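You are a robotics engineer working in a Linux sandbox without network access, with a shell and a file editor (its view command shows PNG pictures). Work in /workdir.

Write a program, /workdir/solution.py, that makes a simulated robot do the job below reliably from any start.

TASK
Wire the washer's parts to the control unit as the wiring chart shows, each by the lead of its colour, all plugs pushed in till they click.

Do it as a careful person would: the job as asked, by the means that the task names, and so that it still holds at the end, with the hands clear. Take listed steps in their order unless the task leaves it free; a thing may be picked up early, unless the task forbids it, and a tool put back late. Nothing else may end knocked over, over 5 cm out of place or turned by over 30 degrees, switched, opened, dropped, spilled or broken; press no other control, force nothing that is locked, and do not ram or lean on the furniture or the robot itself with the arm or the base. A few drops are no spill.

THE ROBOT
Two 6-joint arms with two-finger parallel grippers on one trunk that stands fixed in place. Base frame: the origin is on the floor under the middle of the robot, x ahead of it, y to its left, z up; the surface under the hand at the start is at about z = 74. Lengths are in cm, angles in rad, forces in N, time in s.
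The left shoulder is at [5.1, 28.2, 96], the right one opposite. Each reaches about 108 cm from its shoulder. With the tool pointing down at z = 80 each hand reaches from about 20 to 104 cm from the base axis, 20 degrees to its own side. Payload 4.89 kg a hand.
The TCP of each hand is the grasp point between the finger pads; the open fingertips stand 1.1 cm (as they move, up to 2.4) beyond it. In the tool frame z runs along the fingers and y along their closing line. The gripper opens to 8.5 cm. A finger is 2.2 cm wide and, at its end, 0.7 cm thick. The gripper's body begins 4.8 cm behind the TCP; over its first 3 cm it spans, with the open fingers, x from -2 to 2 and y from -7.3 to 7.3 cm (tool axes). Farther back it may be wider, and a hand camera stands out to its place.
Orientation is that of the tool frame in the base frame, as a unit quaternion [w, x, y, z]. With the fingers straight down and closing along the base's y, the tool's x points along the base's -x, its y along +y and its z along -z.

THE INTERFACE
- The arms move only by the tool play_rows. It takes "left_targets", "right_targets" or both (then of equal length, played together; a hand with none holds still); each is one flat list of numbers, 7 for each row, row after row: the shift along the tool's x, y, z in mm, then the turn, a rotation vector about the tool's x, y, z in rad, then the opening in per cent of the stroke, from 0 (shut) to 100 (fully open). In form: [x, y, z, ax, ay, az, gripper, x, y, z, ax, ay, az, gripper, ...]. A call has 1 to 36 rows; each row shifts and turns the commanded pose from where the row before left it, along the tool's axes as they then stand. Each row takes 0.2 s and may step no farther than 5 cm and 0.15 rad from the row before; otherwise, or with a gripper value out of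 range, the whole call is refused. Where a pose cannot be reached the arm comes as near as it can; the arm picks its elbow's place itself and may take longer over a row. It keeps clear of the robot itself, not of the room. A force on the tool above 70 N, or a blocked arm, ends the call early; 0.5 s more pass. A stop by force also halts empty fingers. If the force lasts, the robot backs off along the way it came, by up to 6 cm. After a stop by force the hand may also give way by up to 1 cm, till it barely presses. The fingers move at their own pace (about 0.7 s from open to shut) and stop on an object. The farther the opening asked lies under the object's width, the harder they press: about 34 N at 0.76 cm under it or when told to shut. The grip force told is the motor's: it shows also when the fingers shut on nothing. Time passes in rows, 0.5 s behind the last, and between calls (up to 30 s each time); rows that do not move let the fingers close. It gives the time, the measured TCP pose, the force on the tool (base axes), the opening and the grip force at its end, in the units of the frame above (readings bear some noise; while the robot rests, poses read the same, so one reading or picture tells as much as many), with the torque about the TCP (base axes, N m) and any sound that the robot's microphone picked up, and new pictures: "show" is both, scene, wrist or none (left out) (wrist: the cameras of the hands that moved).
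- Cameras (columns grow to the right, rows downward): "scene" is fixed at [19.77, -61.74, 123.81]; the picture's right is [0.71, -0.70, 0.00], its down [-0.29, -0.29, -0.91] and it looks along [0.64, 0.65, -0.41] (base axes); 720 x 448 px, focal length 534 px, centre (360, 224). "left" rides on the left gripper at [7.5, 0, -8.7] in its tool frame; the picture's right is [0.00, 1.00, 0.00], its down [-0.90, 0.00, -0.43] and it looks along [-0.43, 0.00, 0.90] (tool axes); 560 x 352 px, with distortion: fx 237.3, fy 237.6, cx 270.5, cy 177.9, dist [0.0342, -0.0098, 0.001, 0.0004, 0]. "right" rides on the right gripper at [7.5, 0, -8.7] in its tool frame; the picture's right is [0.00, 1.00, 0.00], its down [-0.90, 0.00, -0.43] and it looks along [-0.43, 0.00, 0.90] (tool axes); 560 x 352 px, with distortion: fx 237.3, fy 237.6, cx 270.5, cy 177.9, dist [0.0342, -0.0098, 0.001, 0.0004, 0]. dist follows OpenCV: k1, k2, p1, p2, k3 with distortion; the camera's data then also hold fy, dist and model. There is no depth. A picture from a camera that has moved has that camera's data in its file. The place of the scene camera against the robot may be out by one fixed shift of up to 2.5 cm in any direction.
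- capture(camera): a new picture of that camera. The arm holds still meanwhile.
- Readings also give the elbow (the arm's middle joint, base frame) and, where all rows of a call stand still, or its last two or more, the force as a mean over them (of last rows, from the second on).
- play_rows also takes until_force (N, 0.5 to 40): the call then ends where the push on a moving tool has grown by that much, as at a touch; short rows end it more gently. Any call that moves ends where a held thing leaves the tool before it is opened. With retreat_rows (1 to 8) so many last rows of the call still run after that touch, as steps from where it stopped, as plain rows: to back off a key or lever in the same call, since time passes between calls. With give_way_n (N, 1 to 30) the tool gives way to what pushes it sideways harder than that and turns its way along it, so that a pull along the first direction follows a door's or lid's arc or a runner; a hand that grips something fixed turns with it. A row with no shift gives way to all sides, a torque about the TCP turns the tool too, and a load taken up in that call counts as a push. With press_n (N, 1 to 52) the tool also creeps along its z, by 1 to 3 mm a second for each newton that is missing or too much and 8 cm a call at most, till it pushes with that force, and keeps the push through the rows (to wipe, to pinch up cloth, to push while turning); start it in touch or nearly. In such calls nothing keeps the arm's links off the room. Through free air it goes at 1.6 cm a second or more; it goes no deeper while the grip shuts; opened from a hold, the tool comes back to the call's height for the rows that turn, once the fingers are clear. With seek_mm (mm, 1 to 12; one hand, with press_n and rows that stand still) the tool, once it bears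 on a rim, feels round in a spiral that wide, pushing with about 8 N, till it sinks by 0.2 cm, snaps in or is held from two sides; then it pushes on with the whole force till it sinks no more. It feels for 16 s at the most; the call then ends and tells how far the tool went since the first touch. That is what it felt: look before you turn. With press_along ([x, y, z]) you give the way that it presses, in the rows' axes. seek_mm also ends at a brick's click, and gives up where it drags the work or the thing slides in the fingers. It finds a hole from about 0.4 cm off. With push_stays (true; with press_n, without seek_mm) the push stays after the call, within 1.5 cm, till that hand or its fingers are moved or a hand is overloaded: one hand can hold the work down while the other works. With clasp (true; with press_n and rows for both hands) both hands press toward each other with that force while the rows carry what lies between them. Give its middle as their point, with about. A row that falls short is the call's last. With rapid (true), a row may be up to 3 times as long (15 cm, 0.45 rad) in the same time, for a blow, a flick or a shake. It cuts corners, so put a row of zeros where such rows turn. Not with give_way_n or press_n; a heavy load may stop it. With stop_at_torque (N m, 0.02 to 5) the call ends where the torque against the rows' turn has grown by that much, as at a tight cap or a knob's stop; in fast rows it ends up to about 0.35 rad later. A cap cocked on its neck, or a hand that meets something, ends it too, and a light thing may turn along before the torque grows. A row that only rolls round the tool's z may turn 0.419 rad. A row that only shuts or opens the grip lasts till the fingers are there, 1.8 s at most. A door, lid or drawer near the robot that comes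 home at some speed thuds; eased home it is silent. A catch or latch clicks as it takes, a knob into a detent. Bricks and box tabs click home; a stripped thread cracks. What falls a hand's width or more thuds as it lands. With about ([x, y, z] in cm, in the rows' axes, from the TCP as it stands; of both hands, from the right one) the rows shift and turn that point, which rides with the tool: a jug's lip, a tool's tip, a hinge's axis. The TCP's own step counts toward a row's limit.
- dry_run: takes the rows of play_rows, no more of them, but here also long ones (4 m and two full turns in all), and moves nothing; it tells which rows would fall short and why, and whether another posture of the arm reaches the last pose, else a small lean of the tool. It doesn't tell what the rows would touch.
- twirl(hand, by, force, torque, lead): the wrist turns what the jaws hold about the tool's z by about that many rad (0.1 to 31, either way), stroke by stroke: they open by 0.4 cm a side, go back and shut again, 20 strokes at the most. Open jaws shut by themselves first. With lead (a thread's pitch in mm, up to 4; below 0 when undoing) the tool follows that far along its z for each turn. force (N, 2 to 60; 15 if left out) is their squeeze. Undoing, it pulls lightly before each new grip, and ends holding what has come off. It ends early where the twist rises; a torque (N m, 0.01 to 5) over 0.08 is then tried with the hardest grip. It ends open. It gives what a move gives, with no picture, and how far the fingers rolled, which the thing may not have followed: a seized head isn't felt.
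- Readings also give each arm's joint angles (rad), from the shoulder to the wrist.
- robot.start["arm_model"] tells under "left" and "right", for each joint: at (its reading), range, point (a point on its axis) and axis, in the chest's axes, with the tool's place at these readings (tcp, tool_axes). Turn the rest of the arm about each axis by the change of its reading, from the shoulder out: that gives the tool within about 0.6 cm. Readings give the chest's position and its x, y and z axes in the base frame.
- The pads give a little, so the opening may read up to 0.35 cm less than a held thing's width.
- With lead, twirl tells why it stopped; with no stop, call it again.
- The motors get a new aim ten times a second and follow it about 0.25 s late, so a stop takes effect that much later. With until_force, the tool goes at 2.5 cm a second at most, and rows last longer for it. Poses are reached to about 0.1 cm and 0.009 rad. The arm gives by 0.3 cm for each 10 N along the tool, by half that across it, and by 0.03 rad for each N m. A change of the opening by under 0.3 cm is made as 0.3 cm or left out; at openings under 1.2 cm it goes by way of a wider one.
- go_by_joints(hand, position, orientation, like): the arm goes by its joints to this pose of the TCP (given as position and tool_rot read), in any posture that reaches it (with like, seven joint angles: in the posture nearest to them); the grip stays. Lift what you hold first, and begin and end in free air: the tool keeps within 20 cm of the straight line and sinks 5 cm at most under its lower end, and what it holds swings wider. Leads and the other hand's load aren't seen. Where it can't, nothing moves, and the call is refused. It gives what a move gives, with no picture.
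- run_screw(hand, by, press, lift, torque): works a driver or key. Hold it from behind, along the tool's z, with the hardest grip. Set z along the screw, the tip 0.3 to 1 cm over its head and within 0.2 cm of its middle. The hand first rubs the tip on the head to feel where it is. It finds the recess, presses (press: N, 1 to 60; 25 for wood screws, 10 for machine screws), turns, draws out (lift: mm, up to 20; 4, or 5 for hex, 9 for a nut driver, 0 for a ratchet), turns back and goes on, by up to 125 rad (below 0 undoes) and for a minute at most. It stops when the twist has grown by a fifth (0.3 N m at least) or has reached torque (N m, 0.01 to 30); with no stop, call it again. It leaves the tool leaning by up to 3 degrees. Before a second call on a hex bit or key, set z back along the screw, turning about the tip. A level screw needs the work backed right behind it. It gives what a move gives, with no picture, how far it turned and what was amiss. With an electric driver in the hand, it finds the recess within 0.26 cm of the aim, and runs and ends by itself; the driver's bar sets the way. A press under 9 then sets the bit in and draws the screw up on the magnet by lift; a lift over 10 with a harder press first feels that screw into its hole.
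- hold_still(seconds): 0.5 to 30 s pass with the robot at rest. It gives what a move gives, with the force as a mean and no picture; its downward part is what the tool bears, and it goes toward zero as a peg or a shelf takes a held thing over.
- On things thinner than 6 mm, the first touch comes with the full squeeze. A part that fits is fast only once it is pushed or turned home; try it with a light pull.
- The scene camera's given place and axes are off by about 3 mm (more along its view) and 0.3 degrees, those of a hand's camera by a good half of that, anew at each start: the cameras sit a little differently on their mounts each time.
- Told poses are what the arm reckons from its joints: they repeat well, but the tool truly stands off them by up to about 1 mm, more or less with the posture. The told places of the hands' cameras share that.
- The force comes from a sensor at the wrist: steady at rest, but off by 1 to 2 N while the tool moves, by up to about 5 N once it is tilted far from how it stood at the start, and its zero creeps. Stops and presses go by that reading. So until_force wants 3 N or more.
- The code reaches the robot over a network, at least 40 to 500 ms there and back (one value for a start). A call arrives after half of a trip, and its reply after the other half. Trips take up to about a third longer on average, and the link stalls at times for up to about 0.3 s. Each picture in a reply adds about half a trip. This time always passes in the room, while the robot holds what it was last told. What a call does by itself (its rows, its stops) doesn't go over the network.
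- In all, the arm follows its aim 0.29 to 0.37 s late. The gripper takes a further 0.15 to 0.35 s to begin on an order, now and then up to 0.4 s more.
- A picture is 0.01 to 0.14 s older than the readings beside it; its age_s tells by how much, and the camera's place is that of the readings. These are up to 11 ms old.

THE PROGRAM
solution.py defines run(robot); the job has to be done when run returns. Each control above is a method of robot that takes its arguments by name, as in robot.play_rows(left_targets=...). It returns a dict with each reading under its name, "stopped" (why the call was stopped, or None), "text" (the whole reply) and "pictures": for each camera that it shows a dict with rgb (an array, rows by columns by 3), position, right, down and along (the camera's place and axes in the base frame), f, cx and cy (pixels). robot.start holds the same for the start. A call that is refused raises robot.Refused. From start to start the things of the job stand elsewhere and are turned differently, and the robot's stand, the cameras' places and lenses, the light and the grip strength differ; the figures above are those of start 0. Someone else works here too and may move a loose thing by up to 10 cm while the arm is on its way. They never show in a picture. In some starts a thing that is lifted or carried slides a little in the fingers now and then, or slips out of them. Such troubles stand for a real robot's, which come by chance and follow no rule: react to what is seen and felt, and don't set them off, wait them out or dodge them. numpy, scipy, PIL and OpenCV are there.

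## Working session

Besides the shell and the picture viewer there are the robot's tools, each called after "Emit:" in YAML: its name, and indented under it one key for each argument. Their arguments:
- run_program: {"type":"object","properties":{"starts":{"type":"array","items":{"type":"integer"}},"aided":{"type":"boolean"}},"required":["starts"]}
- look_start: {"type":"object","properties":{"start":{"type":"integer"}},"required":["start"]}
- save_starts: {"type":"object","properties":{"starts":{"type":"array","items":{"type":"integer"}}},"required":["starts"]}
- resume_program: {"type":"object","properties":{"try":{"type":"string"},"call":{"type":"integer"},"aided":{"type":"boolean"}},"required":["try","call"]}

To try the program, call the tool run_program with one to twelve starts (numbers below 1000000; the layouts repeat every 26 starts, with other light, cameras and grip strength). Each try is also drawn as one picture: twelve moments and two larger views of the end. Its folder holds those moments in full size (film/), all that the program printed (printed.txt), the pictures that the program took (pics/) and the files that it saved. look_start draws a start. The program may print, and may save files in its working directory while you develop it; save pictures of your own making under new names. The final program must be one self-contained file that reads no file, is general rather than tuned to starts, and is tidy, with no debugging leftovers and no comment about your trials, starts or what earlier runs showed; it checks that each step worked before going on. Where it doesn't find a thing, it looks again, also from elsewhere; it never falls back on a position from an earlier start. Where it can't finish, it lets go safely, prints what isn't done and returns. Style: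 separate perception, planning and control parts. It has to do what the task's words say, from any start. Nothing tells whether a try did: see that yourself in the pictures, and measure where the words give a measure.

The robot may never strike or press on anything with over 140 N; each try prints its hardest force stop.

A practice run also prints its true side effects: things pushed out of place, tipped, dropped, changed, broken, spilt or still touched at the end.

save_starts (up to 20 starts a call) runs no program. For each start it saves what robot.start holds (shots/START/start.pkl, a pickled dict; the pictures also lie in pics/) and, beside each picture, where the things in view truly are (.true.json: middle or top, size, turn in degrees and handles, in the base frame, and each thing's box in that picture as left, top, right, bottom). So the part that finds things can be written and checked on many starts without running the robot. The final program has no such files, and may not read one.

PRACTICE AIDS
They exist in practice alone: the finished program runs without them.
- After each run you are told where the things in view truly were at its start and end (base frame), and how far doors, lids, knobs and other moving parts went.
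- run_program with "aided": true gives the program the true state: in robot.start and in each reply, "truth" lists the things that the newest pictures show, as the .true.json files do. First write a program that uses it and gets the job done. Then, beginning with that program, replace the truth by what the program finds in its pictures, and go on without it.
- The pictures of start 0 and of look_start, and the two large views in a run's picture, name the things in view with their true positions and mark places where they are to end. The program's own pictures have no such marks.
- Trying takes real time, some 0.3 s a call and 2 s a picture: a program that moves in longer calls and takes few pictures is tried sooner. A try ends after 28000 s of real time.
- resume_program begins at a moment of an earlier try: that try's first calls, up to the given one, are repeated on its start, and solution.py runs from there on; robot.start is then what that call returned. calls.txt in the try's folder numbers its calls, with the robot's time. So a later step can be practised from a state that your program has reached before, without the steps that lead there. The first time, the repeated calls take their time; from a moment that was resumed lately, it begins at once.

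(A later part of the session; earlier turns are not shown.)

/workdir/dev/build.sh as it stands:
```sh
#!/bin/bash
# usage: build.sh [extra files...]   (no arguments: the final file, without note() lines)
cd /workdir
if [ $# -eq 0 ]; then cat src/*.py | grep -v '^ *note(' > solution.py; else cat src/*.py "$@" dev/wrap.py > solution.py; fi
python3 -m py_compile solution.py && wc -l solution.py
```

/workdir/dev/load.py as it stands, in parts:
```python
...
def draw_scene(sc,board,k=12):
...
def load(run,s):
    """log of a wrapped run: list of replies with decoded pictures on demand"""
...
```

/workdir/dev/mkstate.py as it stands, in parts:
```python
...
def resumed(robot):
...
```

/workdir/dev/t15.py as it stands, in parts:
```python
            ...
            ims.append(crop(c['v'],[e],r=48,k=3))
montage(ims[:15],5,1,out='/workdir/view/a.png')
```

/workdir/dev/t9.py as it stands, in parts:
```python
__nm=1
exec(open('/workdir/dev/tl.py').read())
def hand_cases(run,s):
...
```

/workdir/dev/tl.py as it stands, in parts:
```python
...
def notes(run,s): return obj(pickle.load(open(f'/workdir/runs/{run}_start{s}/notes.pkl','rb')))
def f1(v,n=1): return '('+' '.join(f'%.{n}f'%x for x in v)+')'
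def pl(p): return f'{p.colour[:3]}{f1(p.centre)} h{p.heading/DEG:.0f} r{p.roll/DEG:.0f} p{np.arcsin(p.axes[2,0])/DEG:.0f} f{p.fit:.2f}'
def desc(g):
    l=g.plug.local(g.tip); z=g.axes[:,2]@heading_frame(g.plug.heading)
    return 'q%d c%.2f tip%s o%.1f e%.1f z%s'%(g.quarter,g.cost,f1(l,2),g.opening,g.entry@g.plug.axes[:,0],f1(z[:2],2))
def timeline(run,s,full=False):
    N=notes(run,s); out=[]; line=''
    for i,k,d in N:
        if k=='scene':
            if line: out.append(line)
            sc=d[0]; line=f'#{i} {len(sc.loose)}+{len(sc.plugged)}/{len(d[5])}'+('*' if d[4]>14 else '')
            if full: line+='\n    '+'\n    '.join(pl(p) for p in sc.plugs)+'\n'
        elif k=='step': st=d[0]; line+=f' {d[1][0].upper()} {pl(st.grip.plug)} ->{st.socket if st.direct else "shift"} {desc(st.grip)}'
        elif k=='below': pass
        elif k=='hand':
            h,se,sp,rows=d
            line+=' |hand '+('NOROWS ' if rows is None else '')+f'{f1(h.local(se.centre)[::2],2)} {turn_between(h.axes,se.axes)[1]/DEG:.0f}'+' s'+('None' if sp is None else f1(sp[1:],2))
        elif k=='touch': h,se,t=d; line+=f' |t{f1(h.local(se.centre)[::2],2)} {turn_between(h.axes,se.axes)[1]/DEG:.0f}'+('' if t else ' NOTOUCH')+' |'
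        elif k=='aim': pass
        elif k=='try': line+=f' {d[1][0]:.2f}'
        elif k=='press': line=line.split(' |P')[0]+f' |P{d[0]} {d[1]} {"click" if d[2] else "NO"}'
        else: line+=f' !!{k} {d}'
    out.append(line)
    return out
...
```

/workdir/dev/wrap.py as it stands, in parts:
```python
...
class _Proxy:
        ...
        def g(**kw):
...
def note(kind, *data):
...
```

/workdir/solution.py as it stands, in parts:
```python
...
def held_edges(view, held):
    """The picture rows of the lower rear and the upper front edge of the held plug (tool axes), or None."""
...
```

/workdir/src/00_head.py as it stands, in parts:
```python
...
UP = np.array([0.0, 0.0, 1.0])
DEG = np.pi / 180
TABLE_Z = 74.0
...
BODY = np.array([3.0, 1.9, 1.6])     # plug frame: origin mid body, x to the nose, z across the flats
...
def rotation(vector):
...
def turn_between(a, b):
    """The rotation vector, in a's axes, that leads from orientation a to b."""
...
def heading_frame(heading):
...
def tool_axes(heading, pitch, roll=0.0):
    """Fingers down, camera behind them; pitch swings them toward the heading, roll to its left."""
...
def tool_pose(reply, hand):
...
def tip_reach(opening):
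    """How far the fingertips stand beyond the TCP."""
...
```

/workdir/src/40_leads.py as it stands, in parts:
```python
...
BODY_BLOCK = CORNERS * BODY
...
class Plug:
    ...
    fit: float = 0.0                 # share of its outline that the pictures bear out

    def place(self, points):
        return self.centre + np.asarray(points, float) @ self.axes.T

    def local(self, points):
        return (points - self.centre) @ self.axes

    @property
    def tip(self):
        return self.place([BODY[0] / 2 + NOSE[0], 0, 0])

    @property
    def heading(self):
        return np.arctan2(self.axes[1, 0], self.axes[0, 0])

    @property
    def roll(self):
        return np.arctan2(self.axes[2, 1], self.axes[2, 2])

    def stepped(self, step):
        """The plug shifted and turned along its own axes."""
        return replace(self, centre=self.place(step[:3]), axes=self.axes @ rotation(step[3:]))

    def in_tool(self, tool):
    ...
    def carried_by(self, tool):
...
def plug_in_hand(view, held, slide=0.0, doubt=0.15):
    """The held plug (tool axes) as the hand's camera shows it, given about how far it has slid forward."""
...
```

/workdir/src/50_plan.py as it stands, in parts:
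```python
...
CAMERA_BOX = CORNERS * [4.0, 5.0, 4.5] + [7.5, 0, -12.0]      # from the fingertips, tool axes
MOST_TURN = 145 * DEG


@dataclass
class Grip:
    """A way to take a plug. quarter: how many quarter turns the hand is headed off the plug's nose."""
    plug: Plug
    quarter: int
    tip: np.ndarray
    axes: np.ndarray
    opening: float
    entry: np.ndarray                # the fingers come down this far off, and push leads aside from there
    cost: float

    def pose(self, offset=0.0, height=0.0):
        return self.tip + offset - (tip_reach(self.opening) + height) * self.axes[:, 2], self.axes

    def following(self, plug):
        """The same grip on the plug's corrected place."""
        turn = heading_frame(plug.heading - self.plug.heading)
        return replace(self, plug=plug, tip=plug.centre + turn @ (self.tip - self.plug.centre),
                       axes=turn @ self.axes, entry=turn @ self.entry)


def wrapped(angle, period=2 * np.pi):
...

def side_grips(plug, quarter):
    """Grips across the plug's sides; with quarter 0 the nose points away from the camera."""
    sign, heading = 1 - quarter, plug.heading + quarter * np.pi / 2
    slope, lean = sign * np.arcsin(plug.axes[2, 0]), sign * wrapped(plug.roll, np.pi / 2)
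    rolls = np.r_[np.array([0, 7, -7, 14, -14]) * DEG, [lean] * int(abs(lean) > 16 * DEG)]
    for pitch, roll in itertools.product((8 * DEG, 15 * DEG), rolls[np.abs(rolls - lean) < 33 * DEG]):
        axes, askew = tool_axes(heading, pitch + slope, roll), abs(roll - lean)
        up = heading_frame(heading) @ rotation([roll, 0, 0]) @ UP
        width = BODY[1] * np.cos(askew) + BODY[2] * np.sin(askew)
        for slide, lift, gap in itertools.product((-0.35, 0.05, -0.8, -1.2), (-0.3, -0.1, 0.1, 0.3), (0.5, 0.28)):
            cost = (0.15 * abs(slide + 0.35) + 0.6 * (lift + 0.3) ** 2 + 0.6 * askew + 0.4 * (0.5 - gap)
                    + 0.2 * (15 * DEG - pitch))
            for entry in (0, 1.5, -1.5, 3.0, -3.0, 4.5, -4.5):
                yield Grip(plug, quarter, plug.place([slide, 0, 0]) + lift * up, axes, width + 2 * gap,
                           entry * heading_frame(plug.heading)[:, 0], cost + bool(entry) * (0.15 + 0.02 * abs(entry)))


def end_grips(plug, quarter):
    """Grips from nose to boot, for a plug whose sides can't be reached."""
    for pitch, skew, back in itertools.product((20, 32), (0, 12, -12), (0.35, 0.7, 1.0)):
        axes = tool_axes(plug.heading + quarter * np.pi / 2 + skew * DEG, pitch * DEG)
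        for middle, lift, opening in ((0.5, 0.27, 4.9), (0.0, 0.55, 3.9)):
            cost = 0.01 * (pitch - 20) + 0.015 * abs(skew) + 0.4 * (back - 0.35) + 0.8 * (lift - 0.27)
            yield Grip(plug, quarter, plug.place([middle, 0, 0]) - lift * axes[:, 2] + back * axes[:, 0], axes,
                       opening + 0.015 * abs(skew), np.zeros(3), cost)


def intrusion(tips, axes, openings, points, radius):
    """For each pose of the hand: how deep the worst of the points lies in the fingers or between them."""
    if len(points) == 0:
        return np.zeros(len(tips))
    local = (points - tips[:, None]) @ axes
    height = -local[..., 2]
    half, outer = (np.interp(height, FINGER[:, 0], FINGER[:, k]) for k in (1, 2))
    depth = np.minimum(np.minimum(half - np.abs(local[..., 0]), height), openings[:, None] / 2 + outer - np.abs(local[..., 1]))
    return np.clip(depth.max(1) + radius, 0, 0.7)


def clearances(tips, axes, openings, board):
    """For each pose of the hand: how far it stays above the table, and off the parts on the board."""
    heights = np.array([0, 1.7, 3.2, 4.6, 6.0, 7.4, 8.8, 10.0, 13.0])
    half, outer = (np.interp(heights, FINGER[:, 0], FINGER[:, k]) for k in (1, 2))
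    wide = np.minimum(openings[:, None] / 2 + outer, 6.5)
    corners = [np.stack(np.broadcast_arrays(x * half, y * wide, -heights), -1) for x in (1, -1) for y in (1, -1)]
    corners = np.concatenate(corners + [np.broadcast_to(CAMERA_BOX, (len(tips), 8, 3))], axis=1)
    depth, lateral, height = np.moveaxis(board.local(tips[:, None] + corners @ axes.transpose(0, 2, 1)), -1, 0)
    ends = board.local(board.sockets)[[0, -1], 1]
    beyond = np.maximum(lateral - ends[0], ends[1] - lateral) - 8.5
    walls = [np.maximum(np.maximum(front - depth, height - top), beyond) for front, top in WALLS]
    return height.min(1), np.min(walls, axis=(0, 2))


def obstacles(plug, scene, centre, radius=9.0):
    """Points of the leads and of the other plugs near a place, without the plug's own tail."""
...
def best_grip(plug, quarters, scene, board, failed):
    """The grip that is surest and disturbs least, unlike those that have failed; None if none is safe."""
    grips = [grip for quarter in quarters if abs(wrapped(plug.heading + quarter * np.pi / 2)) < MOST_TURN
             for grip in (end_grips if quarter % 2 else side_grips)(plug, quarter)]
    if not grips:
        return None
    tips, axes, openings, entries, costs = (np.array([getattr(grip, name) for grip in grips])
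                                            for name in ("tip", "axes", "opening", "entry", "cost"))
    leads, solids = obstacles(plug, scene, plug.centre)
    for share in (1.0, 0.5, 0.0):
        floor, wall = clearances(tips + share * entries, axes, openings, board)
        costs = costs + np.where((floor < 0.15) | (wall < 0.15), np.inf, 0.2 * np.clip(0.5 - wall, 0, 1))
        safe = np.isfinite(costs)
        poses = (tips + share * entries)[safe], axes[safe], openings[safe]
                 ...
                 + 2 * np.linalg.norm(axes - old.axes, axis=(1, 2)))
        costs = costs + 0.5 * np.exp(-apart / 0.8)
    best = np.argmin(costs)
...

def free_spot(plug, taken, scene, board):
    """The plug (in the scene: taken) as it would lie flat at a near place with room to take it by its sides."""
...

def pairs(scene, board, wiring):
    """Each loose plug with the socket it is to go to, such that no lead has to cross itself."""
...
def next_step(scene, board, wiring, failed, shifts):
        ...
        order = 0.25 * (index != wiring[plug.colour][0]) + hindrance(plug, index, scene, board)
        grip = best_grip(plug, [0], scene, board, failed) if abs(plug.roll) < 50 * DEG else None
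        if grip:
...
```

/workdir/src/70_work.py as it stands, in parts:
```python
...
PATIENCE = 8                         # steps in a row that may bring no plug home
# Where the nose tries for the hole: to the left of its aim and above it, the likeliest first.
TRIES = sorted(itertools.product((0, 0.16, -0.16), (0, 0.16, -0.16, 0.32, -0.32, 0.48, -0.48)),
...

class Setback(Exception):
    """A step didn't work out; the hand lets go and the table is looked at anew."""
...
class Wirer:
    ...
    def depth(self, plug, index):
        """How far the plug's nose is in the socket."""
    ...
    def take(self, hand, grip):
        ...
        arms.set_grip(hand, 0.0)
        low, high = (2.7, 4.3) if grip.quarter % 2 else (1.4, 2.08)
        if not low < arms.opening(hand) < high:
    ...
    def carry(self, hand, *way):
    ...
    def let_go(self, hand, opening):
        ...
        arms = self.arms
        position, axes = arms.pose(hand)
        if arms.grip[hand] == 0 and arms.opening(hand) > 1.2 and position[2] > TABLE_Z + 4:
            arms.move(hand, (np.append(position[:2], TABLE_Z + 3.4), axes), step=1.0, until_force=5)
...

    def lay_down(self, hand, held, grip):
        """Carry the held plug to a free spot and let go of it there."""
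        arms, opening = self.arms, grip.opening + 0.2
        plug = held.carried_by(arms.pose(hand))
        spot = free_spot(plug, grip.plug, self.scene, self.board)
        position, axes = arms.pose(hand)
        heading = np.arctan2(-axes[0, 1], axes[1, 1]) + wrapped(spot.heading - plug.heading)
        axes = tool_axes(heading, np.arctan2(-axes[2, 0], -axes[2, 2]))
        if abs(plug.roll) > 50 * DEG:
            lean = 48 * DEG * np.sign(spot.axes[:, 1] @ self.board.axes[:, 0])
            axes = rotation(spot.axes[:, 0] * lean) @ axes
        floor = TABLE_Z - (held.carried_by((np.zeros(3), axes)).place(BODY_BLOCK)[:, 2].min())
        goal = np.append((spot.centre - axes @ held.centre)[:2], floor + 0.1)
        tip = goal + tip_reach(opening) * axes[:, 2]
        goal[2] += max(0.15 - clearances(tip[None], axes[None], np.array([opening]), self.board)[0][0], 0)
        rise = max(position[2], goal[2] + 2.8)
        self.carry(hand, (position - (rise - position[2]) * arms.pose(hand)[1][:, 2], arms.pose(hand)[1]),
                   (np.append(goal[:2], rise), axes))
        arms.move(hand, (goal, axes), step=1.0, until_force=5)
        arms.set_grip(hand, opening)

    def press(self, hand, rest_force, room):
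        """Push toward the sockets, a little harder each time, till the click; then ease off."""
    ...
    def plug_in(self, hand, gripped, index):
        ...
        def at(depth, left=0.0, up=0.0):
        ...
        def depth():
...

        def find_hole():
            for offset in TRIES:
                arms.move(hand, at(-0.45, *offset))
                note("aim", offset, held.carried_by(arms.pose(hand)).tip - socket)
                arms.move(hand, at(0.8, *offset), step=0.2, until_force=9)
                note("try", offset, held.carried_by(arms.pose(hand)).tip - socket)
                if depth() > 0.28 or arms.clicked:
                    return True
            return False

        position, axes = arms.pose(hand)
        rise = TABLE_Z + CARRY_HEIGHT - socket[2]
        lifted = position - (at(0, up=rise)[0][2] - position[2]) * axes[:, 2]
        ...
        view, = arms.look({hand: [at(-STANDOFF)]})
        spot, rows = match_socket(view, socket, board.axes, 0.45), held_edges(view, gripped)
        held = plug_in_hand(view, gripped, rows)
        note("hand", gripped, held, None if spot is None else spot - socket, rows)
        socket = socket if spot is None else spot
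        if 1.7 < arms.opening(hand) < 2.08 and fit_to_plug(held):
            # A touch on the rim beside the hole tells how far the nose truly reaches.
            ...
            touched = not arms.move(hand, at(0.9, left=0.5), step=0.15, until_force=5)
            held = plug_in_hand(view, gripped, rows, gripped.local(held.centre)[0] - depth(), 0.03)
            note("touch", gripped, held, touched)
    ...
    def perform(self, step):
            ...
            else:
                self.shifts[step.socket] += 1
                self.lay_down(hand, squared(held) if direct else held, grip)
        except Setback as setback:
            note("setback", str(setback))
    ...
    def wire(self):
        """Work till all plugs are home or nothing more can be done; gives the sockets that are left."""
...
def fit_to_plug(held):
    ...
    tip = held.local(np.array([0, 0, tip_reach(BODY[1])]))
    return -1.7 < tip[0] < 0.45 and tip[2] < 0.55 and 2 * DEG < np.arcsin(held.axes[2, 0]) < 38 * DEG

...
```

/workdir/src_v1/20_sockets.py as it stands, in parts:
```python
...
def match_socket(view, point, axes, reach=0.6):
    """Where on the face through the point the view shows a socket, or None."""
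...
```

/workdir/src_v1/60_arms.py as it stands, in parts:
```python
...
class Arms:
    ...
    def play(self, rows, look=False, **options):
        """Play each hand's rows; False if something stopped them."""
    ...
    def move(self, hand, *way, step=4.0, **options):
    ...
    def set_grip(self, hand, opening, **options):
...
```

```bash
cd /workdir && python3 - <<'EOF'
p='src/50_plan.py'; s=open(p).read()
s=s.replace('''    cost: float

    def pose(self, offset=0.0, height=0.0):''','''    cost: float
    setting: float = 0.0             # the hand's pitch for laying the plug down flat
    spin: float = 0.0                # which way that rolls a plug that lies on its side

    def pose(self, offset=0.0, height=0.0):''')
a=s.index('def side_grips'); b=s.index('def intrusion')
s=s[:a]+'''def side_grips(plug, quarter):
    """Grips across the plug's sides; with quarter 0 the nose points away from the camera."""
    sign, heading = 1 - quarter, plug.heading + quarter * np.pi / 2
    slope, lean = sign * np.arcsin(plug.axes[2, 0]), sign * wrapped(plug.roll, np.pi / 2)
    rolls = np.r_[np.array([0, 7, -7, 14, -14]) * DEG, [lean] * int(abs(lean) > 4 * DEG)]
    for pitch, roll in itertools.product((8 * DEG, 15 * DEG), rolls[np.abs(rolls - lean) < 20 * DEG]):
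        axes, askew = tool_axes(heading, pitch + slope, roll), abs(roll - lean)
        up = heading_frame(heading) @ rotation([roll, 0, 0]) @ UP
        width = BODY[1] * np.cos(askew) + BODY[2] * np.sin(askew)
        for slide, lift, gap in itertools.product((-0.35, 0.05, -0.8, -1.2), (-0.3, -0.1, 0.1, 0.3), (0.5, 0.28)):
            cost = (0.15 * abs(slide + 0.35) + 0.6 * (lift + 0.3) ** 2 + 0.7 * askew + 0.4 * (0.5 - gap)
                    + 0.2 * (15 * DEG - pitch) + 1.0 * plug.on_side)
            for entry in (0, 1.5, -1.5, 3.0, -3.0, 4.5, -4.5):
                yield Grip(plug, quarter, plug.place([slide, 0, 0]) + lift * up, axes, width + 2 * gap,
                           entry * heading_frame(plug.heading)[:, 0], cost + bool(entry) * (0.15 + 0.02 * abs(entry)),
                           pitch)


def end_grips(plug, quarter):
    """Grips from nose to boot, for a plug whose sides can't be reached or that has to be rolled over."""
    sign = 2 - quarter
    for pitch, skew, back in itertools.product(np.array([20, 32, -25, -44]) * DEG, (0, 12, -12), (0, 0.35, 0.7, 1.0)):
        axes = tool_axes(plug.heading + quarter * np.pi / 2 + skew * DEG, pitch)
        flat = pitch - sign * plug.roll + np.array([-np.pi, 0, np.pi])
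        settings = np.clip(flat, *SETTINGS)
        left, setting = min(zip(np.abs(flat - settings), settings))
        for middle, lift, opening in ((0.5, 0.27, 4.9), (0.0, 0.55, 3.9)):
            cost = 0.4 * abs(pitch - 20 * DEG) / (1 + 4 * plug.on_side) + 0.015 * abs(skew) + 0.4 * abs(back - 0.2)
            yield Grip(plug, quarter, plug.place([middle, 0, 0]) - lift * axes[:, 2] + np.sign(pitch) * back * axes[:, 0],
                       axes, opening + 0.015 * abs(skew), np.zeros(3), cost + 0.8 * (lift - 0.27) + 1.5 * left ** 2,
                       setting, plug.on_side * np.sign(sign * (setting - pitch)))


'''+s[b:]
s=s.replace("MOST_TURN = 145 * DEG\n","MOST_TURN = 145 * DEG\nSETTINGS = (-48 * DEG, 35 * DEG)     # how far the hand can pitch with its fingertips at the table\n")
s=s.replace('''    tips, axes, openings, entries, costs = (np.array([getattr(grip, name) for grip in grips])
                                            for name in ("tip", "axes", "opening", "entry", "cost"))''','''    tips, axes, openings, entries, costs, spins = (np.array([getattr(grip, name) for grip in grips])
                                                   for name in ("tip", "axes", "opening", "entry", "cost", "spin"))''')
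s=s.replace("costs = costs + 0.5 * np.exp(-apart / 0.8)","costs = costs + 0.5 * np.exp(-apart / 0.8) + 0.3 * (old.plug.colour == plug.colour) * (spins * old.spin > 0)")
s=s.replace("heights = np.array([0, 1.7, 3.2, 4.6, 6.0, 7.4, 8.8, 10.0, 13.0])","heights = np.array([0, 1.7, 3.2, 4.6, 6.0, 7.4, 8.8, 10.0, 13.0, 16.5, 20.0])")
a=s.index('def free_spot'); b=s.index('def pairs')
s=s[:a]+'''def free_spot(grip, plug, scene, board):
    """The hand's axes and the held plug's place for laying it down flat where there is room to take it again."""
    leads, solids = obstacles(grip.plug, scene, plug.centre, 45.0)
    raised = leads[:, 2] > TABLE_Z + 0.9
    lateral = board.local(plug.centre)[1]
    spots = board.place([[depth, side, BODY[2] / 2] for depth in np.arange(-20, -7.4, 0.5)
                         for side in np.clip(lateral + np.arange(-14, 14.1, 1.0), -52, 52)])
    travel = 0.03 * np.linalg.norm(spots - plug.centre, axis=1)
    for other in scene.plugs:
        if other.colour == plug.colour and other is not grip.plug:
            span = np.linalg.norm(spots - other.centre, axis=1)
            travel += 0.15 * np.clip(span - max(np.linalg.norm(plug.centre - other.centre), 45), 0, None)

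    def crowding(points, room):
        gaps = cKDTree(points[:, :2]).query(spine[..., :2])[0].min(1) if len(points) else np.inf
        return np.clip(room - gaps, 0, None)

    choices = []
    for heading in np.arange(-105, 106, 15) * DEG:
        turn = wrapped(heading + grip.quarter * np.pi / 2)
        axes = tool_axes(turn, grip.setting)
        spine = spots[:, None] + np.outer([-2, -0.7, 0.7, 2], heading_frame(heading)[:, 0])
        wall = clearances(spots, np.tile(axes, (len(spots), 1, 1)), np.full(len(spots), grip.opening), board)[1]
        costs = (travel + 0.5 * abs(heading - plug.heading) + 9 * (abs(turn) > MOST_TURN) + 9 * (wall < 0.5)
                 + 9 * (abs(turn - wrapped(plug.heading + grip.quarter * np.pi / 2)) > 150 * DEG)
                 + 0.3 * np.clip(2 - wall, 0, 2) + crowding(solids, 3.0) + 0.3 * crowding(leads[raised], 3.5)
                 + 0.3 * crowding(leads[~raised], 1.3) + 0.05 * crowding(leads[~raised], 2.5))
        choices.append((costs.min(), axes, spots[np.argmin(costs)]))
    return min(choices, key=lambda choice: choice[0])[1:]


'''+s[b:]
s=s.replace("if abs(plug.roll) < 50 * DEG else None","if not plug.on_side else None")
open(p,'w').write(s)

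p='src/40_leads.py'; s=open(p).read()
s=s.replace('''    def stepped(self, step):''','''    @property
    def on_side(self):
        return bool(abs(self.roll) > 45 * DEG)

    def stepped(self, step):''')
open(p,'w').write(s)

p='src/70_work.py'; s=open(p).read()
a=s.index('    def lay_down('); b=s.index('    def press(')
s=s[:a]+'''    def lay_down(self, hand, held, grip):
        """Carry the held plug to a free spot and let go of it there."""
        arms, opening = self.arms, grip.opening + 0.2
        position, old_axes = arms.pose(hand)
        plug = held.carried_by((position, old_axes))
        axes, spot = free_spot(grip, plug, self.scene, self.board)
        note("spot", spot, axes)
        floor = TABLE_Z - held.carried_by((np.zeros(3), axes)).place(BODY_BLOCK)[:, 2].min()
        goal = np.append((spot - axes @ held.centre)[:2], floor + 0.1)
        tip = goal + tip_reach(opening) * axes[:, 2]
        goal[2] += max(0.15 - clearances(tip[None], axes[None], np.array([opening]), self.board)[0][0], 0)
        rise = max(plug.centre[2], TABLE_Z + 4.0)
        above = np.append(spot[:2], rise)
        self.carry(hand, (position - (rise - plug.centre[2]) * old_axes[:, 2], old_axes),
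                   (above - old_axes @ held.centre, old_axes), (above - axes @ held.centre, axes))
        arms.move(hand, (goal, axes), step=1.0, until_force=5)
        arms.set_grip(hand, opening)

'''+s[b:]
a=s.index('        def find_hole():'); b=s.index('        position, axes = arms.pose(hand)\n        rise = TABLE_Z + CARRY')
s=s[:a]+'''        def find_hole():
            for up in (0.0, 0.3, -0.3):
                arms.move(hand, at(-0.5, up=up), step=0.6)
                arms.move(hand, at(-0.15, up=up))
                arms.play({hand: [[0] * 6] * 3}, press_n=11, seek_mm=4, about=held.tip.tolist(),
                          press_along=(into @ arms.pose(hand)[1]).tolist())
                note("try", turn_between(board.axes, held.carried_by(arms.pose(hand)).axes), held.carried_by(arms.pose(hand)).tip - socket, arms.reply["stopped"])
                if depth() > 0.38 or arms.clicked:
                    return True
            return False

'''+s[b:]
s=s.replace('''        spot, rows = match_socket(view, socket, board.axes, 0.45), held_edges(view, gripped)
        held = plug_in_hand(view, gripped, rows)
        note("hand", gripped, held, None if spot is None else spot - socket, rows)''','''        spot, held = match_socket(view, socket, board.axes, 0.45), plug_in_hand(view, gripped)
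        note("hand", gripped, held, None if spot is None else spot - socket, 0)''')
s=s.replace("plug_in_hand(view, gripped, rows, gripped","plug_in_hand(view, gripped, gripped")
s=s.replace("if 1.7 < arms.opening(hand) < 2.08 and","if 1.7 < arms.opening(hand) < 2.2 and")
s=s.replace("else (1.4, 2.08)","else (1.4, 2.2)")
a=s.index('# Where the nose tries'); b=s.index('class Setback')
s=s[:a].rstrip('\n')+'\n\n\n'+s[b:]
s=s.replace('''                self.shifts[step.socket] += 1
''','''                self.shifts[step.socket] += 1
                self.failed.append(grip)
''')
s=s.replace('''    return -1.7 < tip[0] < 0.45 and tip[2] < 0.55 and 2 * DEG < np.arcsin(held.axes[2, 0]) < 38 * DEG''','''    return (-1.7 < tip[0] < 0.45 and tip[2] < 0.6 and -2 * DEG < np.arcsin(held.axes[2, 0]) < 38 * DEG
            and held.axes[1, 1] > np.cos(20 * DEG))''')
open(p,'w').write(s)
p='dev/tl.py'; s=open(p).read()
s=s.replace("""{turn_between(h.axes,se.axes)[1]/DEG:.0f}'+' s'+""","""{f1(turn_between(h.axes,se.axes)[:2]/DEG,0)}'+' s'+""")
s=s.replace("""elif k=='try': line+=f' {d[1][0]:.2f}'""","""elif k=='try': line+=f' {f1(d[1],2)}{f1(np.array(d[0])/DEG,0)}'
        elif k=='spot': line+=f' spot{f1(d[0][:2])} z{f1(d[1][:,2],2)}'""")
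s=s.replace("return 'q%d c%.2f tip%s o%.1f e%.1f z%s'%(g.quarter,g.cost,f1(l,2),g.opening,g.entry@g.plug.axes[:,0],f1(z[:2],2))","return 'q%d c%.2f %s o%.1f e%.0f z%s'%(g.quarter,g.cost,f1(l,1),g.opening,g.entry@g.plug.axes[:,0],f1(np.arcsin(z[:2])/DEG,0))+(' spin%d'%g.spin if g.spin else '')")
open(p,'w').write(s)
EOF
cat > dev/t18.py <<'EOF'
exec(open('/workdir/dev/t9.py').read())
# righting plans on logged scenes
for run,s,calls in (('009',2,(392,552)),('009',10,(354,1084,1161,1216)),('008',18,(410,431))):
    for i,k,d in notes(run,s):
        if k=='scene' and i in calls:
            sc,B,W=d[:3]
            for p in sc.loose:
                if p.on_side:
                    failed=[]
                    for _ in range(2):
                        t0=time.time(); g=best_grip(p,range(4),sc,B,failed); ax,spot=free_spot(g,p,sc,B); failed.append(g)
                        after=p.in_tool(g.pose()).carried_by((np.zeros(3),ax))
                        print(s,i,pl(p),desc(g),'set %.0f'%(g.setting/DEG),f1(spot),'z',f1(ax[:,2],2),'after h%.0f r%.0f'%(after.heading/DEG,after.roll/DEG),'%.1fs'%(time.time()-t0))
EOF
python3 dev/t18.py
```

```text
2 392 pur(81.4 -24.8 75.0) h-61 r-90 p1 f0.91 q1 c0.13 (0.5 -0.0 -0.4) o4.9 e0 z(0 32) spin-1 set -48 (66.4 -17.8 74.8) z (-0.64 -0.37 -0.67) after h-59 r-170 0.3s
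2 392 pur(81.4 -24.8 75.0) h-61 r-90 p1 f0.91 q1 c0.72 (0.0 -0.3 -0.6) o3.9 e0 z(0 32) spin-1 set -48 (66.4 -17.8 74.8) z (-0.64 -0.37 -0.67) after h-59 r-170 0.3s
2 552 pur(79.4 -26.0 75.0) h-66 r90 p0 f0.94 q1 c0.12 (0.5 0.0 0.4) o4.9 e0 z(0 32) spin-1 set -48 (66.5 -26.0 74.8) z (-0.64 -0.37 -0.67) after h-60 r10 0.5s
2 552 pur(79.4 -26.0 75.0) h-66 r90 p0 f0.94 q1 c0.71 (0.0 0.3 0.6) o3.9 e0 z(0 32) spin-1 set -48 (66.5 -26.0 74.8) z (-0.64 -0.37 -0.67) after h-60 r10 0.4s
10 354 blu(66.5 -4.5 75.3) h69 r-64 p-1 f0.88 q3 c0.17 (0.5 0.2 0.4) o4.9 e0 z(-0 -32) spin1 set -32 (66.4 -1.5 74.8) z (-0.46 0.27 -0.85) after h60 r0 0.4s
10 354 blu(66.5 -4.5 75.3) h69 r-64 p-1 f0.88 q3 c0.66 (0.6 0.1 0.4) o5.1 e0 z(-4 -20) spin1 set -44 (66.4 -1.5 74.8) z (-0.60 0.35 -0.72) after h66 r-1 0.4s
10 1084 red(68.1 6.4 75.3) h78 r90 p12 f0.86 q3 c0.20 (0.5 -0.1 0.4) o4.9 e0 z(0 44) spin-1 set 35 (69.4 7.4 74.8) z (0.55 -0.15 -0.82) after h87 r10 0.6s
10 1084 red(68.1 6.4 75.3) h78 r90 p12 f0.86 q3 c0.80 (0.0 0.1 0.6) o3.9 e0 z(0 44) spin-1 set 35 (69.4 7.4 74.8) z (0.55 -0.15 -0.82) after h87 r10 0.6s
10 1084 blu(61.8 -10.2 75.0) h105 r-89 p-1 f0.85 q3 c0.43 (0.7 0.2 0.7) o5.1 e0 z(-6 -31) spin1 set -48 (66.9 -13.2 74.8) z (-0.74 0.00 -0.67) after h93 r-9 0.5s
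10 1084 blu(61.8 -10.2 75.0) h105 r-89 p-1 f0.85 q3 c0.92 (0.0 0.1 1.1) o3.9 e0 z(-0 -32) spin1 set -48 (66.9 -13.2 74.8) z (-0.74 0.00 -0.67) after h91 r-9 0.5s
10 1161 red(65.4 2.5 75.2) h111 r73 p1 f0.83 q3 c0.15 (0.5 -0.2 0.4) o4.9 e0 z(0 44) spin-1 set 29 (65.9 6.5 74.8) z (0.46 0.12 -0.88) after h106 r-0 0.4s
10 1161 red(65.4 2.5 75.2) h111 r73 p1 f0.83 q3 c0.42 (0.5 0.2 -0.4) o4.9 e0 z(-0 -32) spin1 set -48 (65.9 6.5 74.8) z (-0.72 -0.19 -0.67) after h104 r153 0.5s
10 1161 blu(71.3 -15.5 75.0) h124 r-89 p-0 f0.84 q3 c0.78 (-0.0 -0.4 -0.5) o3.9 e0 z(-0 25) spin-1 set 35 (66.9 -9.5 74.8) z (0.55 0.15 -0.82) after h105 r-149 0.8s
10 1161 blu(71.3 -15.5 75.0) h124 r-89 p-0 f0.84 q3 c1.24 (0.5 0.0 -0.7) o4.9 e0 z(-0 25) spin-1 set 35 (66.9 -9.5 74.8) z (0.55 0.15 -0.82) after h105 r-149 0.7s
10 1216 red(65.1 1.3 75.3) h121 r62 p0 f0.81 q3 c0.33 (0.6 -0.2 0.4) o5.1 e0 z(-8 43) spin-1 set 18 (65.9 6.3 74.8) z (0.30 0.08 -0.95) after h99 r1 0.3s
10 1216 red(65.1 1.3 75.3) h121 r62 p0 f0.81 q3 c0.74 (0.5 0.2 -0.4) o4.9 e0 z(-0 -32) spin1 set -48 (65.9 6.3 74.8) z (-0.72 -0.19 -0.67) after h105 r142 0.3s
10 1216 blu(75.7 -16.3 75.0) h143 r-89 p-0 f0.90 q3 c0.11 (0.5 -0.0 0.4) o4.9 e0 z(-0 -32) spin1 set -48 (66.4 -9.3 74.8) z (-0.72 -0.19 -0.67) after h105 r-9 0.7s
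10 1216 blu(75.7 -16.3 75.0) h143 r-89 p-0 f0.90 q1 c0.49 (0.6 -0.1 -0.4) o5.1 e0 z(-4 20) spin-1 set -48 (66.4 -9.3 74.8) z (-0.72 -0.19 -0.67) after h-80 r-156 0.6s
18 410 pur(83.8 -44.2 74.8) h-84 r90 p0 f0.94 q1 c0.30 (0.6 0.0 0.4) o5.1 e0 z(-6 31) spin-1 set -48 (69.7 -44.3 74.8) z (-0.72 -0.19 -0.67) after h-77 r10 0.2s
18 410 pur(83.8 -44.2 74.8) h-84 r90 p0 f0.94 q1 c0.90 (0.1 0.3 0.6) o4.1 e0 z(-6 31) spin-1 set -48 (69.7 -44.3 74.8) z (-0.72 -0.19 -0.67) after h-77 r10 0.2s
18 431 pur(78.0 -45.9 74.9) h-89 r89 p1 f0.90 q1 c0.36 (0.6 0.0 0.4) o5.1 e0 z(-6 31) spin-1 set -48 (67.7 -44.9 74.8) z (-0.74 0.00 -0.67) after h-91 r10 0.2s
18 431 pur(78.0 -45.9 74.9) h-89 r89 p1 f0.90 q1 c0.92 (-0.0 -0.1 1.1) o3.9 e0 z(0 32) spin-1 set -48 (67.7 -44.9 74.8) z (-0.74 0.00 -0.67) after h-89 r9 0.2s
```

```bash
cd /workdir && python3 - <<'EOF'
p='src/50_plan.py'; s=open(p).read()
s=s.replace("    travel = 0.03 * np.linalg.norm(spots - plug.centre, axis=1)\n","    travel = 0.03 * np.linalg.norm(spots - plug.centre, axis=1) + 0.06 * np.clip(-15 - board.local(spots)[:, 0], 0, None)\n")
open(p,'w').write(s)
EOF
cat > dev/exp_wire.py <<'EOF'

def run(robot):
    w=resumed(robot); print(w.wire())
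EOF
python3 dev/mkstate.py 009 2 392 && dev/build.sh dev/state.py dev/exp_wire.py
```

```text
1486 solution.py
```

Emit:
resume_program:
  try: "009_start2"
  call: 392
  aided: true

```text
start 2: the program ran to its end; ended at 1511 s after 265 calls; force stops 0; side effects: none; picture: runs/011_start2/film.png
truly, at the start (base frame, cm): red lead middle [69.7, 13.6, 74.3]; red plug middle [71.0, 41.7, 74.8], turned -3.0 degrees; red plug middle [69.2, -14.4, 74.8], turned -178.0 degrees; blue lead middle [81.2, 16.9, 74.3]; blue plug middle [84.5, 44.8, 74.8], turned -6.0 degrees; blue plug middle [75.2, -10.5, 74.8], turned 158.0 degrees; yellow lead middle [80.3, -7.3, 74.3]; yellow plug middle [80.4, 20.7, 74.8], turned 2.0 degrees; yellow plug middle [77.9, -35.3, 74.8], turned 174.0 degrees; green lead middle [67.4, 0.3, 74.3]; green plug middle [66.8, 28.4, 74.8], turned 2.0 degrees; green plug middle [68.3, -27.7, 74.8], turned -177.0 degrees; purple lead middle [78.5, 6.9, 74.3]; purple plug middle [79.1, 35.0, 74.8], turned -1.0 degrees; purple plug middle [78.2, -21.2, 75.1], turned -178.0 degrees
truly, at the end (base frame, cm): red lead middle [74.3, 18.2, 76.3]; red plug middle [85.0, 37.0, 78.5], turned -88.0 degrees; red plug middle [85.0, 9.2, 78.5], turned -89.0 degrees; blue lead middle [72.0, 10.9, 75.5]; blue plug middle [85.0, 24.5, 78.5], turned -91.0 degrees; blue plug middle [85.0, -3.4, 78.5], turned -90.0 degrees; yellow lead middle [73.1, -3.0, 75.7]; yellow plug middle [85.0, 13.5, 78.5], turned -92.0 degrees; yellow plug middle [85.0, -12.5, 78.5], turned -90.0 degrees; green lead middle [71.5, -7.5, 75.9]; green plug middle [85.0, 5.0, 78.5], turned -91.0 degrees; green plug middle [85.0, -21.0, 78.5], turned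 -91.0 degrees; purple lead middle [75.6, -9.2, 76.9]; purple plug middle [85.0, 0.8, 78.5], turned -90.0 degrees; purple plug middle [85.0, -29.5, 78.5], turned -90.0 degrees
[]
```

```bash
cd /workdir; python3 dev/tl.py 011 2 | cut -c1-280
```

```text
== 2
#7 4+6/6 L blu(84.5 42.7 74.7) h76 r-1 p0 f0.94 ->shift q3 c0.06 (0.5 0.4 0.1) o4.9 e0 z(0 -20) spot(78.4 41.7) z(0.32 -0.09 -0.94)
#25 4+6/6 L blu(78.4 41.7 74.7) h76 r1 p0 f0.95 ->1 q0 c0.01 (-0.4 -0.0 -0.3) o2.9 e0 z(15 -0) |hand (0.04 0.02) (0 0) s(0.03 0.01) |t(0.01 0.04) 0 | (0.52 0.06 0.01)(-0 0 -1) |P15.8 0.47 click
#53 3+7/7 L red(71.1 45.6 74.7) h78 r-1 p0 f0.91 ->0 q0 c0.03 (-0.4 0.0 -0.1) o2.9 e0 z(15 -0) |hand (0.06 0.06) (-1 0) s(0.06 0.05) |t(0.05 0.06) 0 | (0.48 -0.02 0.08)(1 1 1) |P23.0 0.53 click
#81 2+8/8 R pur(81.4 -24.8 75.0) h-61 r-90 p1 f0.91 ->shift q1 c0.13 (0.5 -0.0 -0.4) o4.9 e0 z(-0 32) spin-1 spot(70.5 -24.8) z(-0.37 -0.64 -0.67)
#99 2+8/8 R gre(67.3 -29.0 74.9) h-75 r-5 p-1 f0.75 ->shift q1 c0.06 (0.5 -0.4 0.1) o4.9 e0 z(0 20) spot(73.5 -29.0) z(0.40 0.11 -0.91)
#117 2+8/8 R gre(73.5 -29.0 74.9) h-71 r-2 p1 f0.90 ->8 q0 c0.04 (-0.4 0.0 -0.1) o2.9 e0 z(16 0) |hand (0.01 0.01) (0 0) s(0.00 -0.04) |t(-0.00 0.02) 0 | (0.43 0.03 0.02)(-0 0 -1) |P18.6 0.58 click
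#146 1+9/9 R pur(68.9 -27.1 75.0) h-82 r90 p1 f0.91 ->shift q1 c0.28 (0.5 0.2 -0.2) o4.9 e0 z(-0 -44) spin1 spot(71.0 -27.1) z(0.55 0.15 -0.82)
#164 1+9/9 R pur(72.5 -26.6 75.0) h-76 r-90 p1 f0.88 ->shift q1 c0.43 (0.5 -0.0 -0.4) o4.9 e0 z(-0 32) spin-1 spot(66.5 -26.6) z(-0.72 -0.19 -0.67)
#182 1+9/9 R pur(66.1 -26.8 75.0) h-86 r-90 p2 f0.93 ->shift q1 c0.52 (0.5 0.1 0.4) o4.9 e0 z(-0 -44) spin1 spot(71.0 -26.8) z(0.57 0.00 -0.82)
#200 1+9/9 R pur(72.7 -26.7 75.0) h-78 r-90 p2 f0.90 ->shift q1 c0.96 (0.5 -0.2 -0.1) o4.9 e0 z(0 32) spin-1 spot(67.5 -26.7) z(-0.74 0.00 -0.67)
#218 1+9/9 R pur(67.3 -26.8 75.0) h-86 r-90 p3 f0.92 ->shift q1 c0.98 (0.5 0.1 0.4) o4.9 e0 z(-0 -44) spin1 spot(71.0 -26.8) z(0.57 0.00 -0.82)
#236 1+9/9 R pur(71.1 -26.9 75.0) h-87 r-12 p-0 f0.93 ->9 q0 c0.02 (-0.3 -0.0 -0.1) o2.9 e0 z(15 -12) |hand (0.02 -0.03) (5 0) s(0.00 -0.01) |t(0.05 -0.06) 0 | (0.53 0.05 0.05)(0 1 1) |P13.9 0.45 click
#264 0+10/10
```

```bash
cd /workdir && cat > dev/t19.py <<'EOF'
exec(open('/workdir/dev/t9.py').read())
run,s,colour,h=sys.argv[1:5]; L=load(run,s)
for rng in sys.argv[5:]:
    a,b=map(int,rng.split('-'))
    for i in range(a,b):
        l=L[i]; p,ax=tool_pose(l,h)
        T=[t for t in l.get('truth',[]) if t['name']==colour+' plug']
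        t=min(T,key=lambda t:np.linalg.norm(np.array(t['centre'])-p)) if T else None
        print(i,l['time'],f1(p),'z',f1(ax[:,2],2),'o',l[h+'_opening'],l[h+'_wrist_force'],l[h+'_torque'],t and (t['centre'],t['yaw'],t['tilt'],t['foot_top_z']),list(l['pictures']),str(l['stopped'] or '')[:60])
    print()
EOF
python3 dev/t19.py 011 2 purple right 83-94 148-159 | cut -c1-250
```

```text
83 1064.2 (77.7 -27.4 89.0) z (0.47 0.25 -0.85) o 4.89 [0.3, -0.2, 0.6] [0.05, 0.06, 0.08] ([81.6, -25.2, 75.0], 119.0, 91, [74.0, 76.0]) [] 
84 1066.1 (77.6 -27.4 81.6) z (0.46 0.26 -0.85) o 4.89 [0.0, -0.7, 1.1] [0.09, 0.06, 0.13] ([81.6, -25.2, 75.0], 119.0, 91, [74.0, 76.0]) ['right'] 
85 1067.6 (79.2 -26.6 79.0) z (0.46 0.26 -0.85) o 4.89 [-0.1, -0.8, 0.5] [0.08, 0.0, 0.12] ([81.6, -25.2, 75.0], 119.0, 91, [74.0, 76.0]) [] 
86 1069.5 (80.2 -26.0 76.9) z (0.47 0.26 -0.85) o 4.89 [-0.3, -0.3, 0.7] [0.02, -0.03, 0.08] ([81.6, -25.2, 75.0], 119.0, 91, [74.0, 76.0]) [] 
87 1071.7 (80.2 -26.0 76.9) z (0.46 0.27 -0.85) o 4.0 [0.1, -1.1, 1.1] [0.11, 0.01, 0.12] ([81.6, -25.2, 75.0], 119.0, 91, [74.0, 76.0]) [] 
88 1080.3 (71.7 -23.5 80.1) z (-0.37 -0.65 -0.67) o 4.0 [0.7, 2.0, -0.3] [-0.19, 0.09, -0.08] ([70.9, -25.0, 78.1], 61.0, 91, [77.1, 79.1]) [] 
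89 1082.5 (71.7 -23.6 77.0) z (-0.37 -0.64 -0.67) o 4.0 [1.3, 2.0, -0.2] [-0.2, 0.14, -0.11] ([70.9, -25.1, 75.0], 61.0, 90, [74.1, 76.0]) [] 
90 1084.0 (71.7 -23.6 77.0) z (-0.37 -0.64 -0.67) o 5.08 [0.9, 1.7, 0.2] [-0.17, 0.1, -0.07] ([69.0, -27.6, 75.0], 98.0, 91, [74.0, 75.9]) [] 
91 1085.5 (73.5 -20.5 80.3) z (-0.37 -0.64 -0.67) o 5.08 [1.0, 2.0, -0.5] [-0.25, 0.14, -0.08] ([69.0, -27.6, 75.0], 98.0, 91, [74.0, 75.9]) [] 
92 1087.0 (73.7 -20.4 90.1) z (-0.37 -0.64 -0.67) o 5.08 [0.7, 1.9, -0.5] [-0.26, 0.13, -0.05] ([69.0, -27.6, 75.0], 98.0, 91, [74.0, 75.9]) [] 
93 1090.7 (76.0 -10.7 89.0) z (0.41 -0.00 -0.91) o 1.27 [0.1, -0.9, 0.6] [0.13, 0.02, 0.1] ([85.0, 0.8, 78.5], -90.0, 90, [77.7, 79.3]) ['right', 'left'] 

148 1230.1 (74.5 -26.9 89.1) z (-0.69 -0.10 -0.72) o 4.89 [1.2, 2.2, 0.0] [-0.22, 0.17, 0.1] ([69.0, -27.6, 75.0], 151.0, 90, [74.0, 75.9]) [] 
149 1232.0 (74.5 -26.8 80.6) z (-0.69 -0.10 -0.72) o 4.89 [0.7, 2.1, 0.6] [-0.2, 0.03, 0.09] ([69.0, -27.6, 75.0], 151.0, 90, [74.0, 75.9]) ['right'] 
150 1233.5 (72.4 -27.1 78.6) z (-0.69 -0.10 -0.72) o 4.89 [1.3, 2.7, 0.2] [-0.23, 0.13, 0.12] ([69.0, -27.6, 75.0], 151.0, 90, [74.0, 75.9]) [] 
151 1235.4 (70.7 -27.3 76.8) z (-0.69 -0.10 -0.72) o 4.89 [0.7, 2.4, 0.5] [-0.22, 0.06, 0.12] ([69.0, -27.6, 75.0], 151.0, 90, [74.0, 75.9]) [] 
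152 1237.6 (70.7 -27.3 76.8) z (-0.69 -0.10 -0.72) o 4.0 [0.9, 2.4, 0.9] [-0.2, 0.06, 0.12] ([69.0, -27.6, 75.0], 174.0, 90, [74.0, 75.9]) [] 
153 1242.6 (69.6 -28.0 80.1) z (0.56 0.14 -0.82) o 4.0 [0.4, -0.6, 0.1] [0.09, 0.07, 0.14] ([71.0, -27.6, 78.0], -166.0, 90, [77.1, 79.0]) [] 
154 1244.7 (69.7 -27.9 77.1) z (0.55 0.15 -0.82) o 4.0 [-0.2, -0.7, 0.7] [0.09, 0.04, 0.14] ([71.1, -27.5, 75.0], -165.0, 90, [74.0, 76.0]) [] 
155 1246.2 (69.7 -27.9 77.1) z (0.55 0.15 -0.82) o 5.08 [-0.4, -0.6, 0.7] [0.06, 0.0, 0.11] ([72.4, -27.2, 75.1], 167.0, 92, [74.0, 76.2]) [] 
156 1247.7 (66.9 -28.7 81.2) z (0.55 0.15 -0.82) o 5.08 [0.2, -0.8, 0.0] [0.12, 0.01, 0.14] ([72.6, -27.2, 75.0], 104.0, 91, [74.0, 76.0]) [] 
157 1249.3 (66.9 -28.6 90.0) z (0.55 0.15 -0.82) o 5.08 [-0.6, -0.6, -0.1] [0.08, -0.09, 0.11] ([72.6, -27.2, 75.0], 104.0, 91, [74.0, 76.0]) [] 
158 1252.3 (76.0 -10.7 88.9) z (0.41 -0.00 -0.91) o 1.27 [-0.4, -0.4, 0.4] [0.03, -0.03, 0.08] ([85.0, 0.8, 78.5], -90.0, 90, [77.7, 79.3]) ['right', 'left'] 
```

```bash
cd /workdir && cat > dev/t20.py <<'EOF'
exec(open('/workdir/dev/t9.py').read())
ims=[]
for a in sys.argv[1:]:
    run,s,call=a.split(':')
    i,k,d=[n for n in notes(run,s) if n[1]=='scene' and n[0]<=int(call)][-1]
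    im=draw_scene(d[0],d[1],k=9); cv2.putText(im,a,(10,20),0,.6,(0,0,0)); ims.append(im); print(a,[pl(p) for p in d[0].loose])
cv2.imwrite('/workdir/view/a.png',np.vstack(ims))
EOF
python3 dev/t20.py 009:2:14 009:2:105 011:2:146 | cut -c1-600; python3 dev/t19.py 011 2 purple right 170-175 188-193 206-211 224-229 | cut -c1-220
```

```text
009:2:14 ['yel(80.5 20.1 74.8) h93 r-2 p-2 f0.85', 'yel(77.9 -34.8 74.8) h-96 r1 p-0 f0.95', 'red(69.1 -13.9 74.8) h-88 r2 p-0 f0.89', 'red(71.0 41.1 74.7) h88 r-1 p1 f0.90', 'gre(68.3 -27.2 74.8) h-87 r2 p0 f0.91', 'gre(66.8 27.8 74.7) h92 r-1 p1 f0.93', 'pur(78.2 -20.7 75.1) h-89 r9 p3 f0.84', 'pur(79.1 34.4 74.7) h89 r0 p-0 f0.95', 'blu(75.4 -10.1 74.9) h-111 r-0 p-1 f0.88', 'blu(84.4 44.2 74.7) h84 r-1 p-0 f0.89']
009:2:105 ['yel(80.5 20.1 74.8) h93 r-1 p-1 f0.89', 'yel(77.9 -34.8 74.8) h-96 r1 p0 f0.95', 'red(71.2 46.5 74.7) h85 r-1 p0 f0.90', 'gre(67.5 -28.9 74.8) h-75 r1 p-0 f0.88', 'pur(78.1 -23.7 75.1) h-97 r15 p-0 f0.84', 'blu(74.9 -10.0 74.8) h-112 r0 p0 f0.82', 'blu(84.4 44.2 74.7) h84 r-2 p-0 f0.92']
011:2:146 ['pur(68.9 -27.1 75.0) h-82 r90 p1 f0.91']
170 1280.3 (71.0 -27.4 76.9) z (0.51 0.13 -0.85) o 4.0 [-0.7, -0.6, 0.7] [0.09, -0.04, 0.11] ([72.5, -27.1, 75.0], 105.0, 91, [74.0, 76.0]) [] 
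171 1286.8 (68.1 -26.7 79.8) z (-0.72 -0.19 -0.67) o 4.0 [0.6, 2.7, -0.4] [-0.22, 0.1, 0.1] ([66.6, -27.1, 78.0], 16.0, 90, [77.0, 78.9]) [] 
172 1288.8 (68.1 -26.6 77.0) z (-0.72 -0.19 -0.67) o 4.0 [0.6, 2.7, 0.1] [-0.26, 0.08, 0.15] ([66.5, -27.1, 75.1], 16.0, 90, [74.2, 76.1]) [] 
173 1290.3 (68.0 -26.6 77.0) z (-0.72 -0.19 -0.67) o 5.08 [0.8, 2.7, 0.1] [-0.24, 0.1, 0.15] ([66.2, -27.3, 75.0], 95.0, 92, [74.0, 76.0]) [] 
174 1291.9 (71.6 -25.6 80.4) z (-0.72 -0.19 -0.67) o 5.08 [0.9, 2.7, -0.6] [-0.27, 0.18, 0.12] ([66.2, -27.3, 75.0], 95.0, 92, [74.0, 76.0]) [] 

188 1323.9 (68.1 -27.2 76.6) z (-0.70 -0.04 -0.72) o 4.0 [0.9, 2.6, 0.9] [-0.25, 0.05, 0.16] ([66.1, -27.3, 75.0], 95.0, 92, [74.0, 76.0]) [] 
189 1329.7 (69.8 -27.2 80.2) z (0.57 -0.00 -0.82) o 4.0 [0.2, -0.6, 0.6] [0.09, 0.08, 0.13] ([71.0, -27.3, 78.0], 178.0, 91, [77.0, 79.0]) [] 
190 1331.8 (69.8 -27.3 77.3) z (0.58 0.00 -0.82) o 4.0 [-0.1, -0.7, 0.8] [0.07, 0.05, 0.14] ([71.1, -27.3, 75.1], 178.0, 90, [74.1, 76.0]) [] 
191 1333.3 (69.8 -27.3 77.3) z (0.58 0.00 -0.82) o 5.08 [-0.2, -0.8, 0.9] [0.09, 0.04, 0.16] ([71.3, -27.4, 75.2], -178.0, 90, [74.0, 76.3]) [] 
192 1334.8 (66.9 -27.3 81.4) z (0.58 0.00 -0.82) o 5.08 [0.3, -0.5, 0.2] [0.07, 0.03, 0.1] ([72.8, -27.2, 75.0], 102.0, 92, [74.0, 76.0]) [] 

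206 1367.0 (71.5 -27.4 77.1) z (0.52 0.10 -0.85) o 4.0 [-0.1, -0.3, 0.5] [0.05, 0.02, 0.08] ([72.9, -27.2, 75.0], 102.0, 92, [74.0, 76.0]) [] 
207 1373.2 (69.4 -27.1 79.7) z (-0.74 0.00 -0.67) o 4.0 [0.8, 3.0, -0.6] [-0.28, 0.16, 0.21] ([67.6, -27.2, 78.0], 1.0, 90, [77.1, 79.0]) [] 
208 1375.3 (69.3 -27.2 76.7) z (-0.74 0.00 -0.67) o 4.0 [0.5, 2.5, 0.0] [-0.21, 0.05, 0.17] ([67.5, -27.2, 75.0], 1.0, 90, [74.1, 76.0]) [] 
209 1376.8 (69.3 -27.2 76.7) z (-0.74 0.00 -0.67) o 5.08 [0.6, 2.7, 0.2] [-0.22, 0.06, 0.17] ([67.3, -27.3, 75.0], 94.0, 92, [74.0, 76.1]) [] 
210 1378.4 (72.9 -27.2 80.0) z (-0.74 0.00 -0.67) o 5.08 [0.4, 2.5, -0.4] [-0.23, 0.1, 0.14] ([67.3, -27.3, 75.0], 94.0, 92, [74.0, 76.1]) [] 

224 1409.2 (69.3 -27.2 76.7) z (-0.69 -0.05 -0.72) o 4.0 [1.2, 2.3, 1.0] [-0.24, 0.08, 0.13] ([67.3, -27.4, 75.0], 3.0, 90, [74.0, 75.9]) [] 
225 1414.6 (69.8 -27.4 80.2) z (0.57 0.00 -0.82) o 4.0 [0.6, -0.3, -0.4] [0.05, 0.04, 0.11] ([71.1, -27.4, 78.0], -180.0, 89, [77.0, 79.0]) [] 
226 1416.7 (69.9 -27.4 77.3) z (0.57 0.00 -0.82) o 4.0 [0.6, -0.6, 0.7] [0.06, 0.13, 0.13] ([71.2, -27.4, 75.0], -180.0, 89, [74.0, 76.0]) [] 
227 1418.2 (69.9 -27.4 77.3) z (0.57 0.00 -0.82) o 5.08 [0.4, -0.3, 0.8] [0.02, 0.1, 0.1] ([71.3, -27.5, 75.1], -177.0, 90, [74.0, 76.2]) [] 
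228 1419.7 (66.9 -27.3 81.4) z (0.57 0.00 -0.82) o 5.08 [0.3, -0.1, 0.2] [0.02, 0.05, 0.07] ([71.2, -27.5, 75.0], -177.0, 90, [74.0, 75.9]) [] 
```

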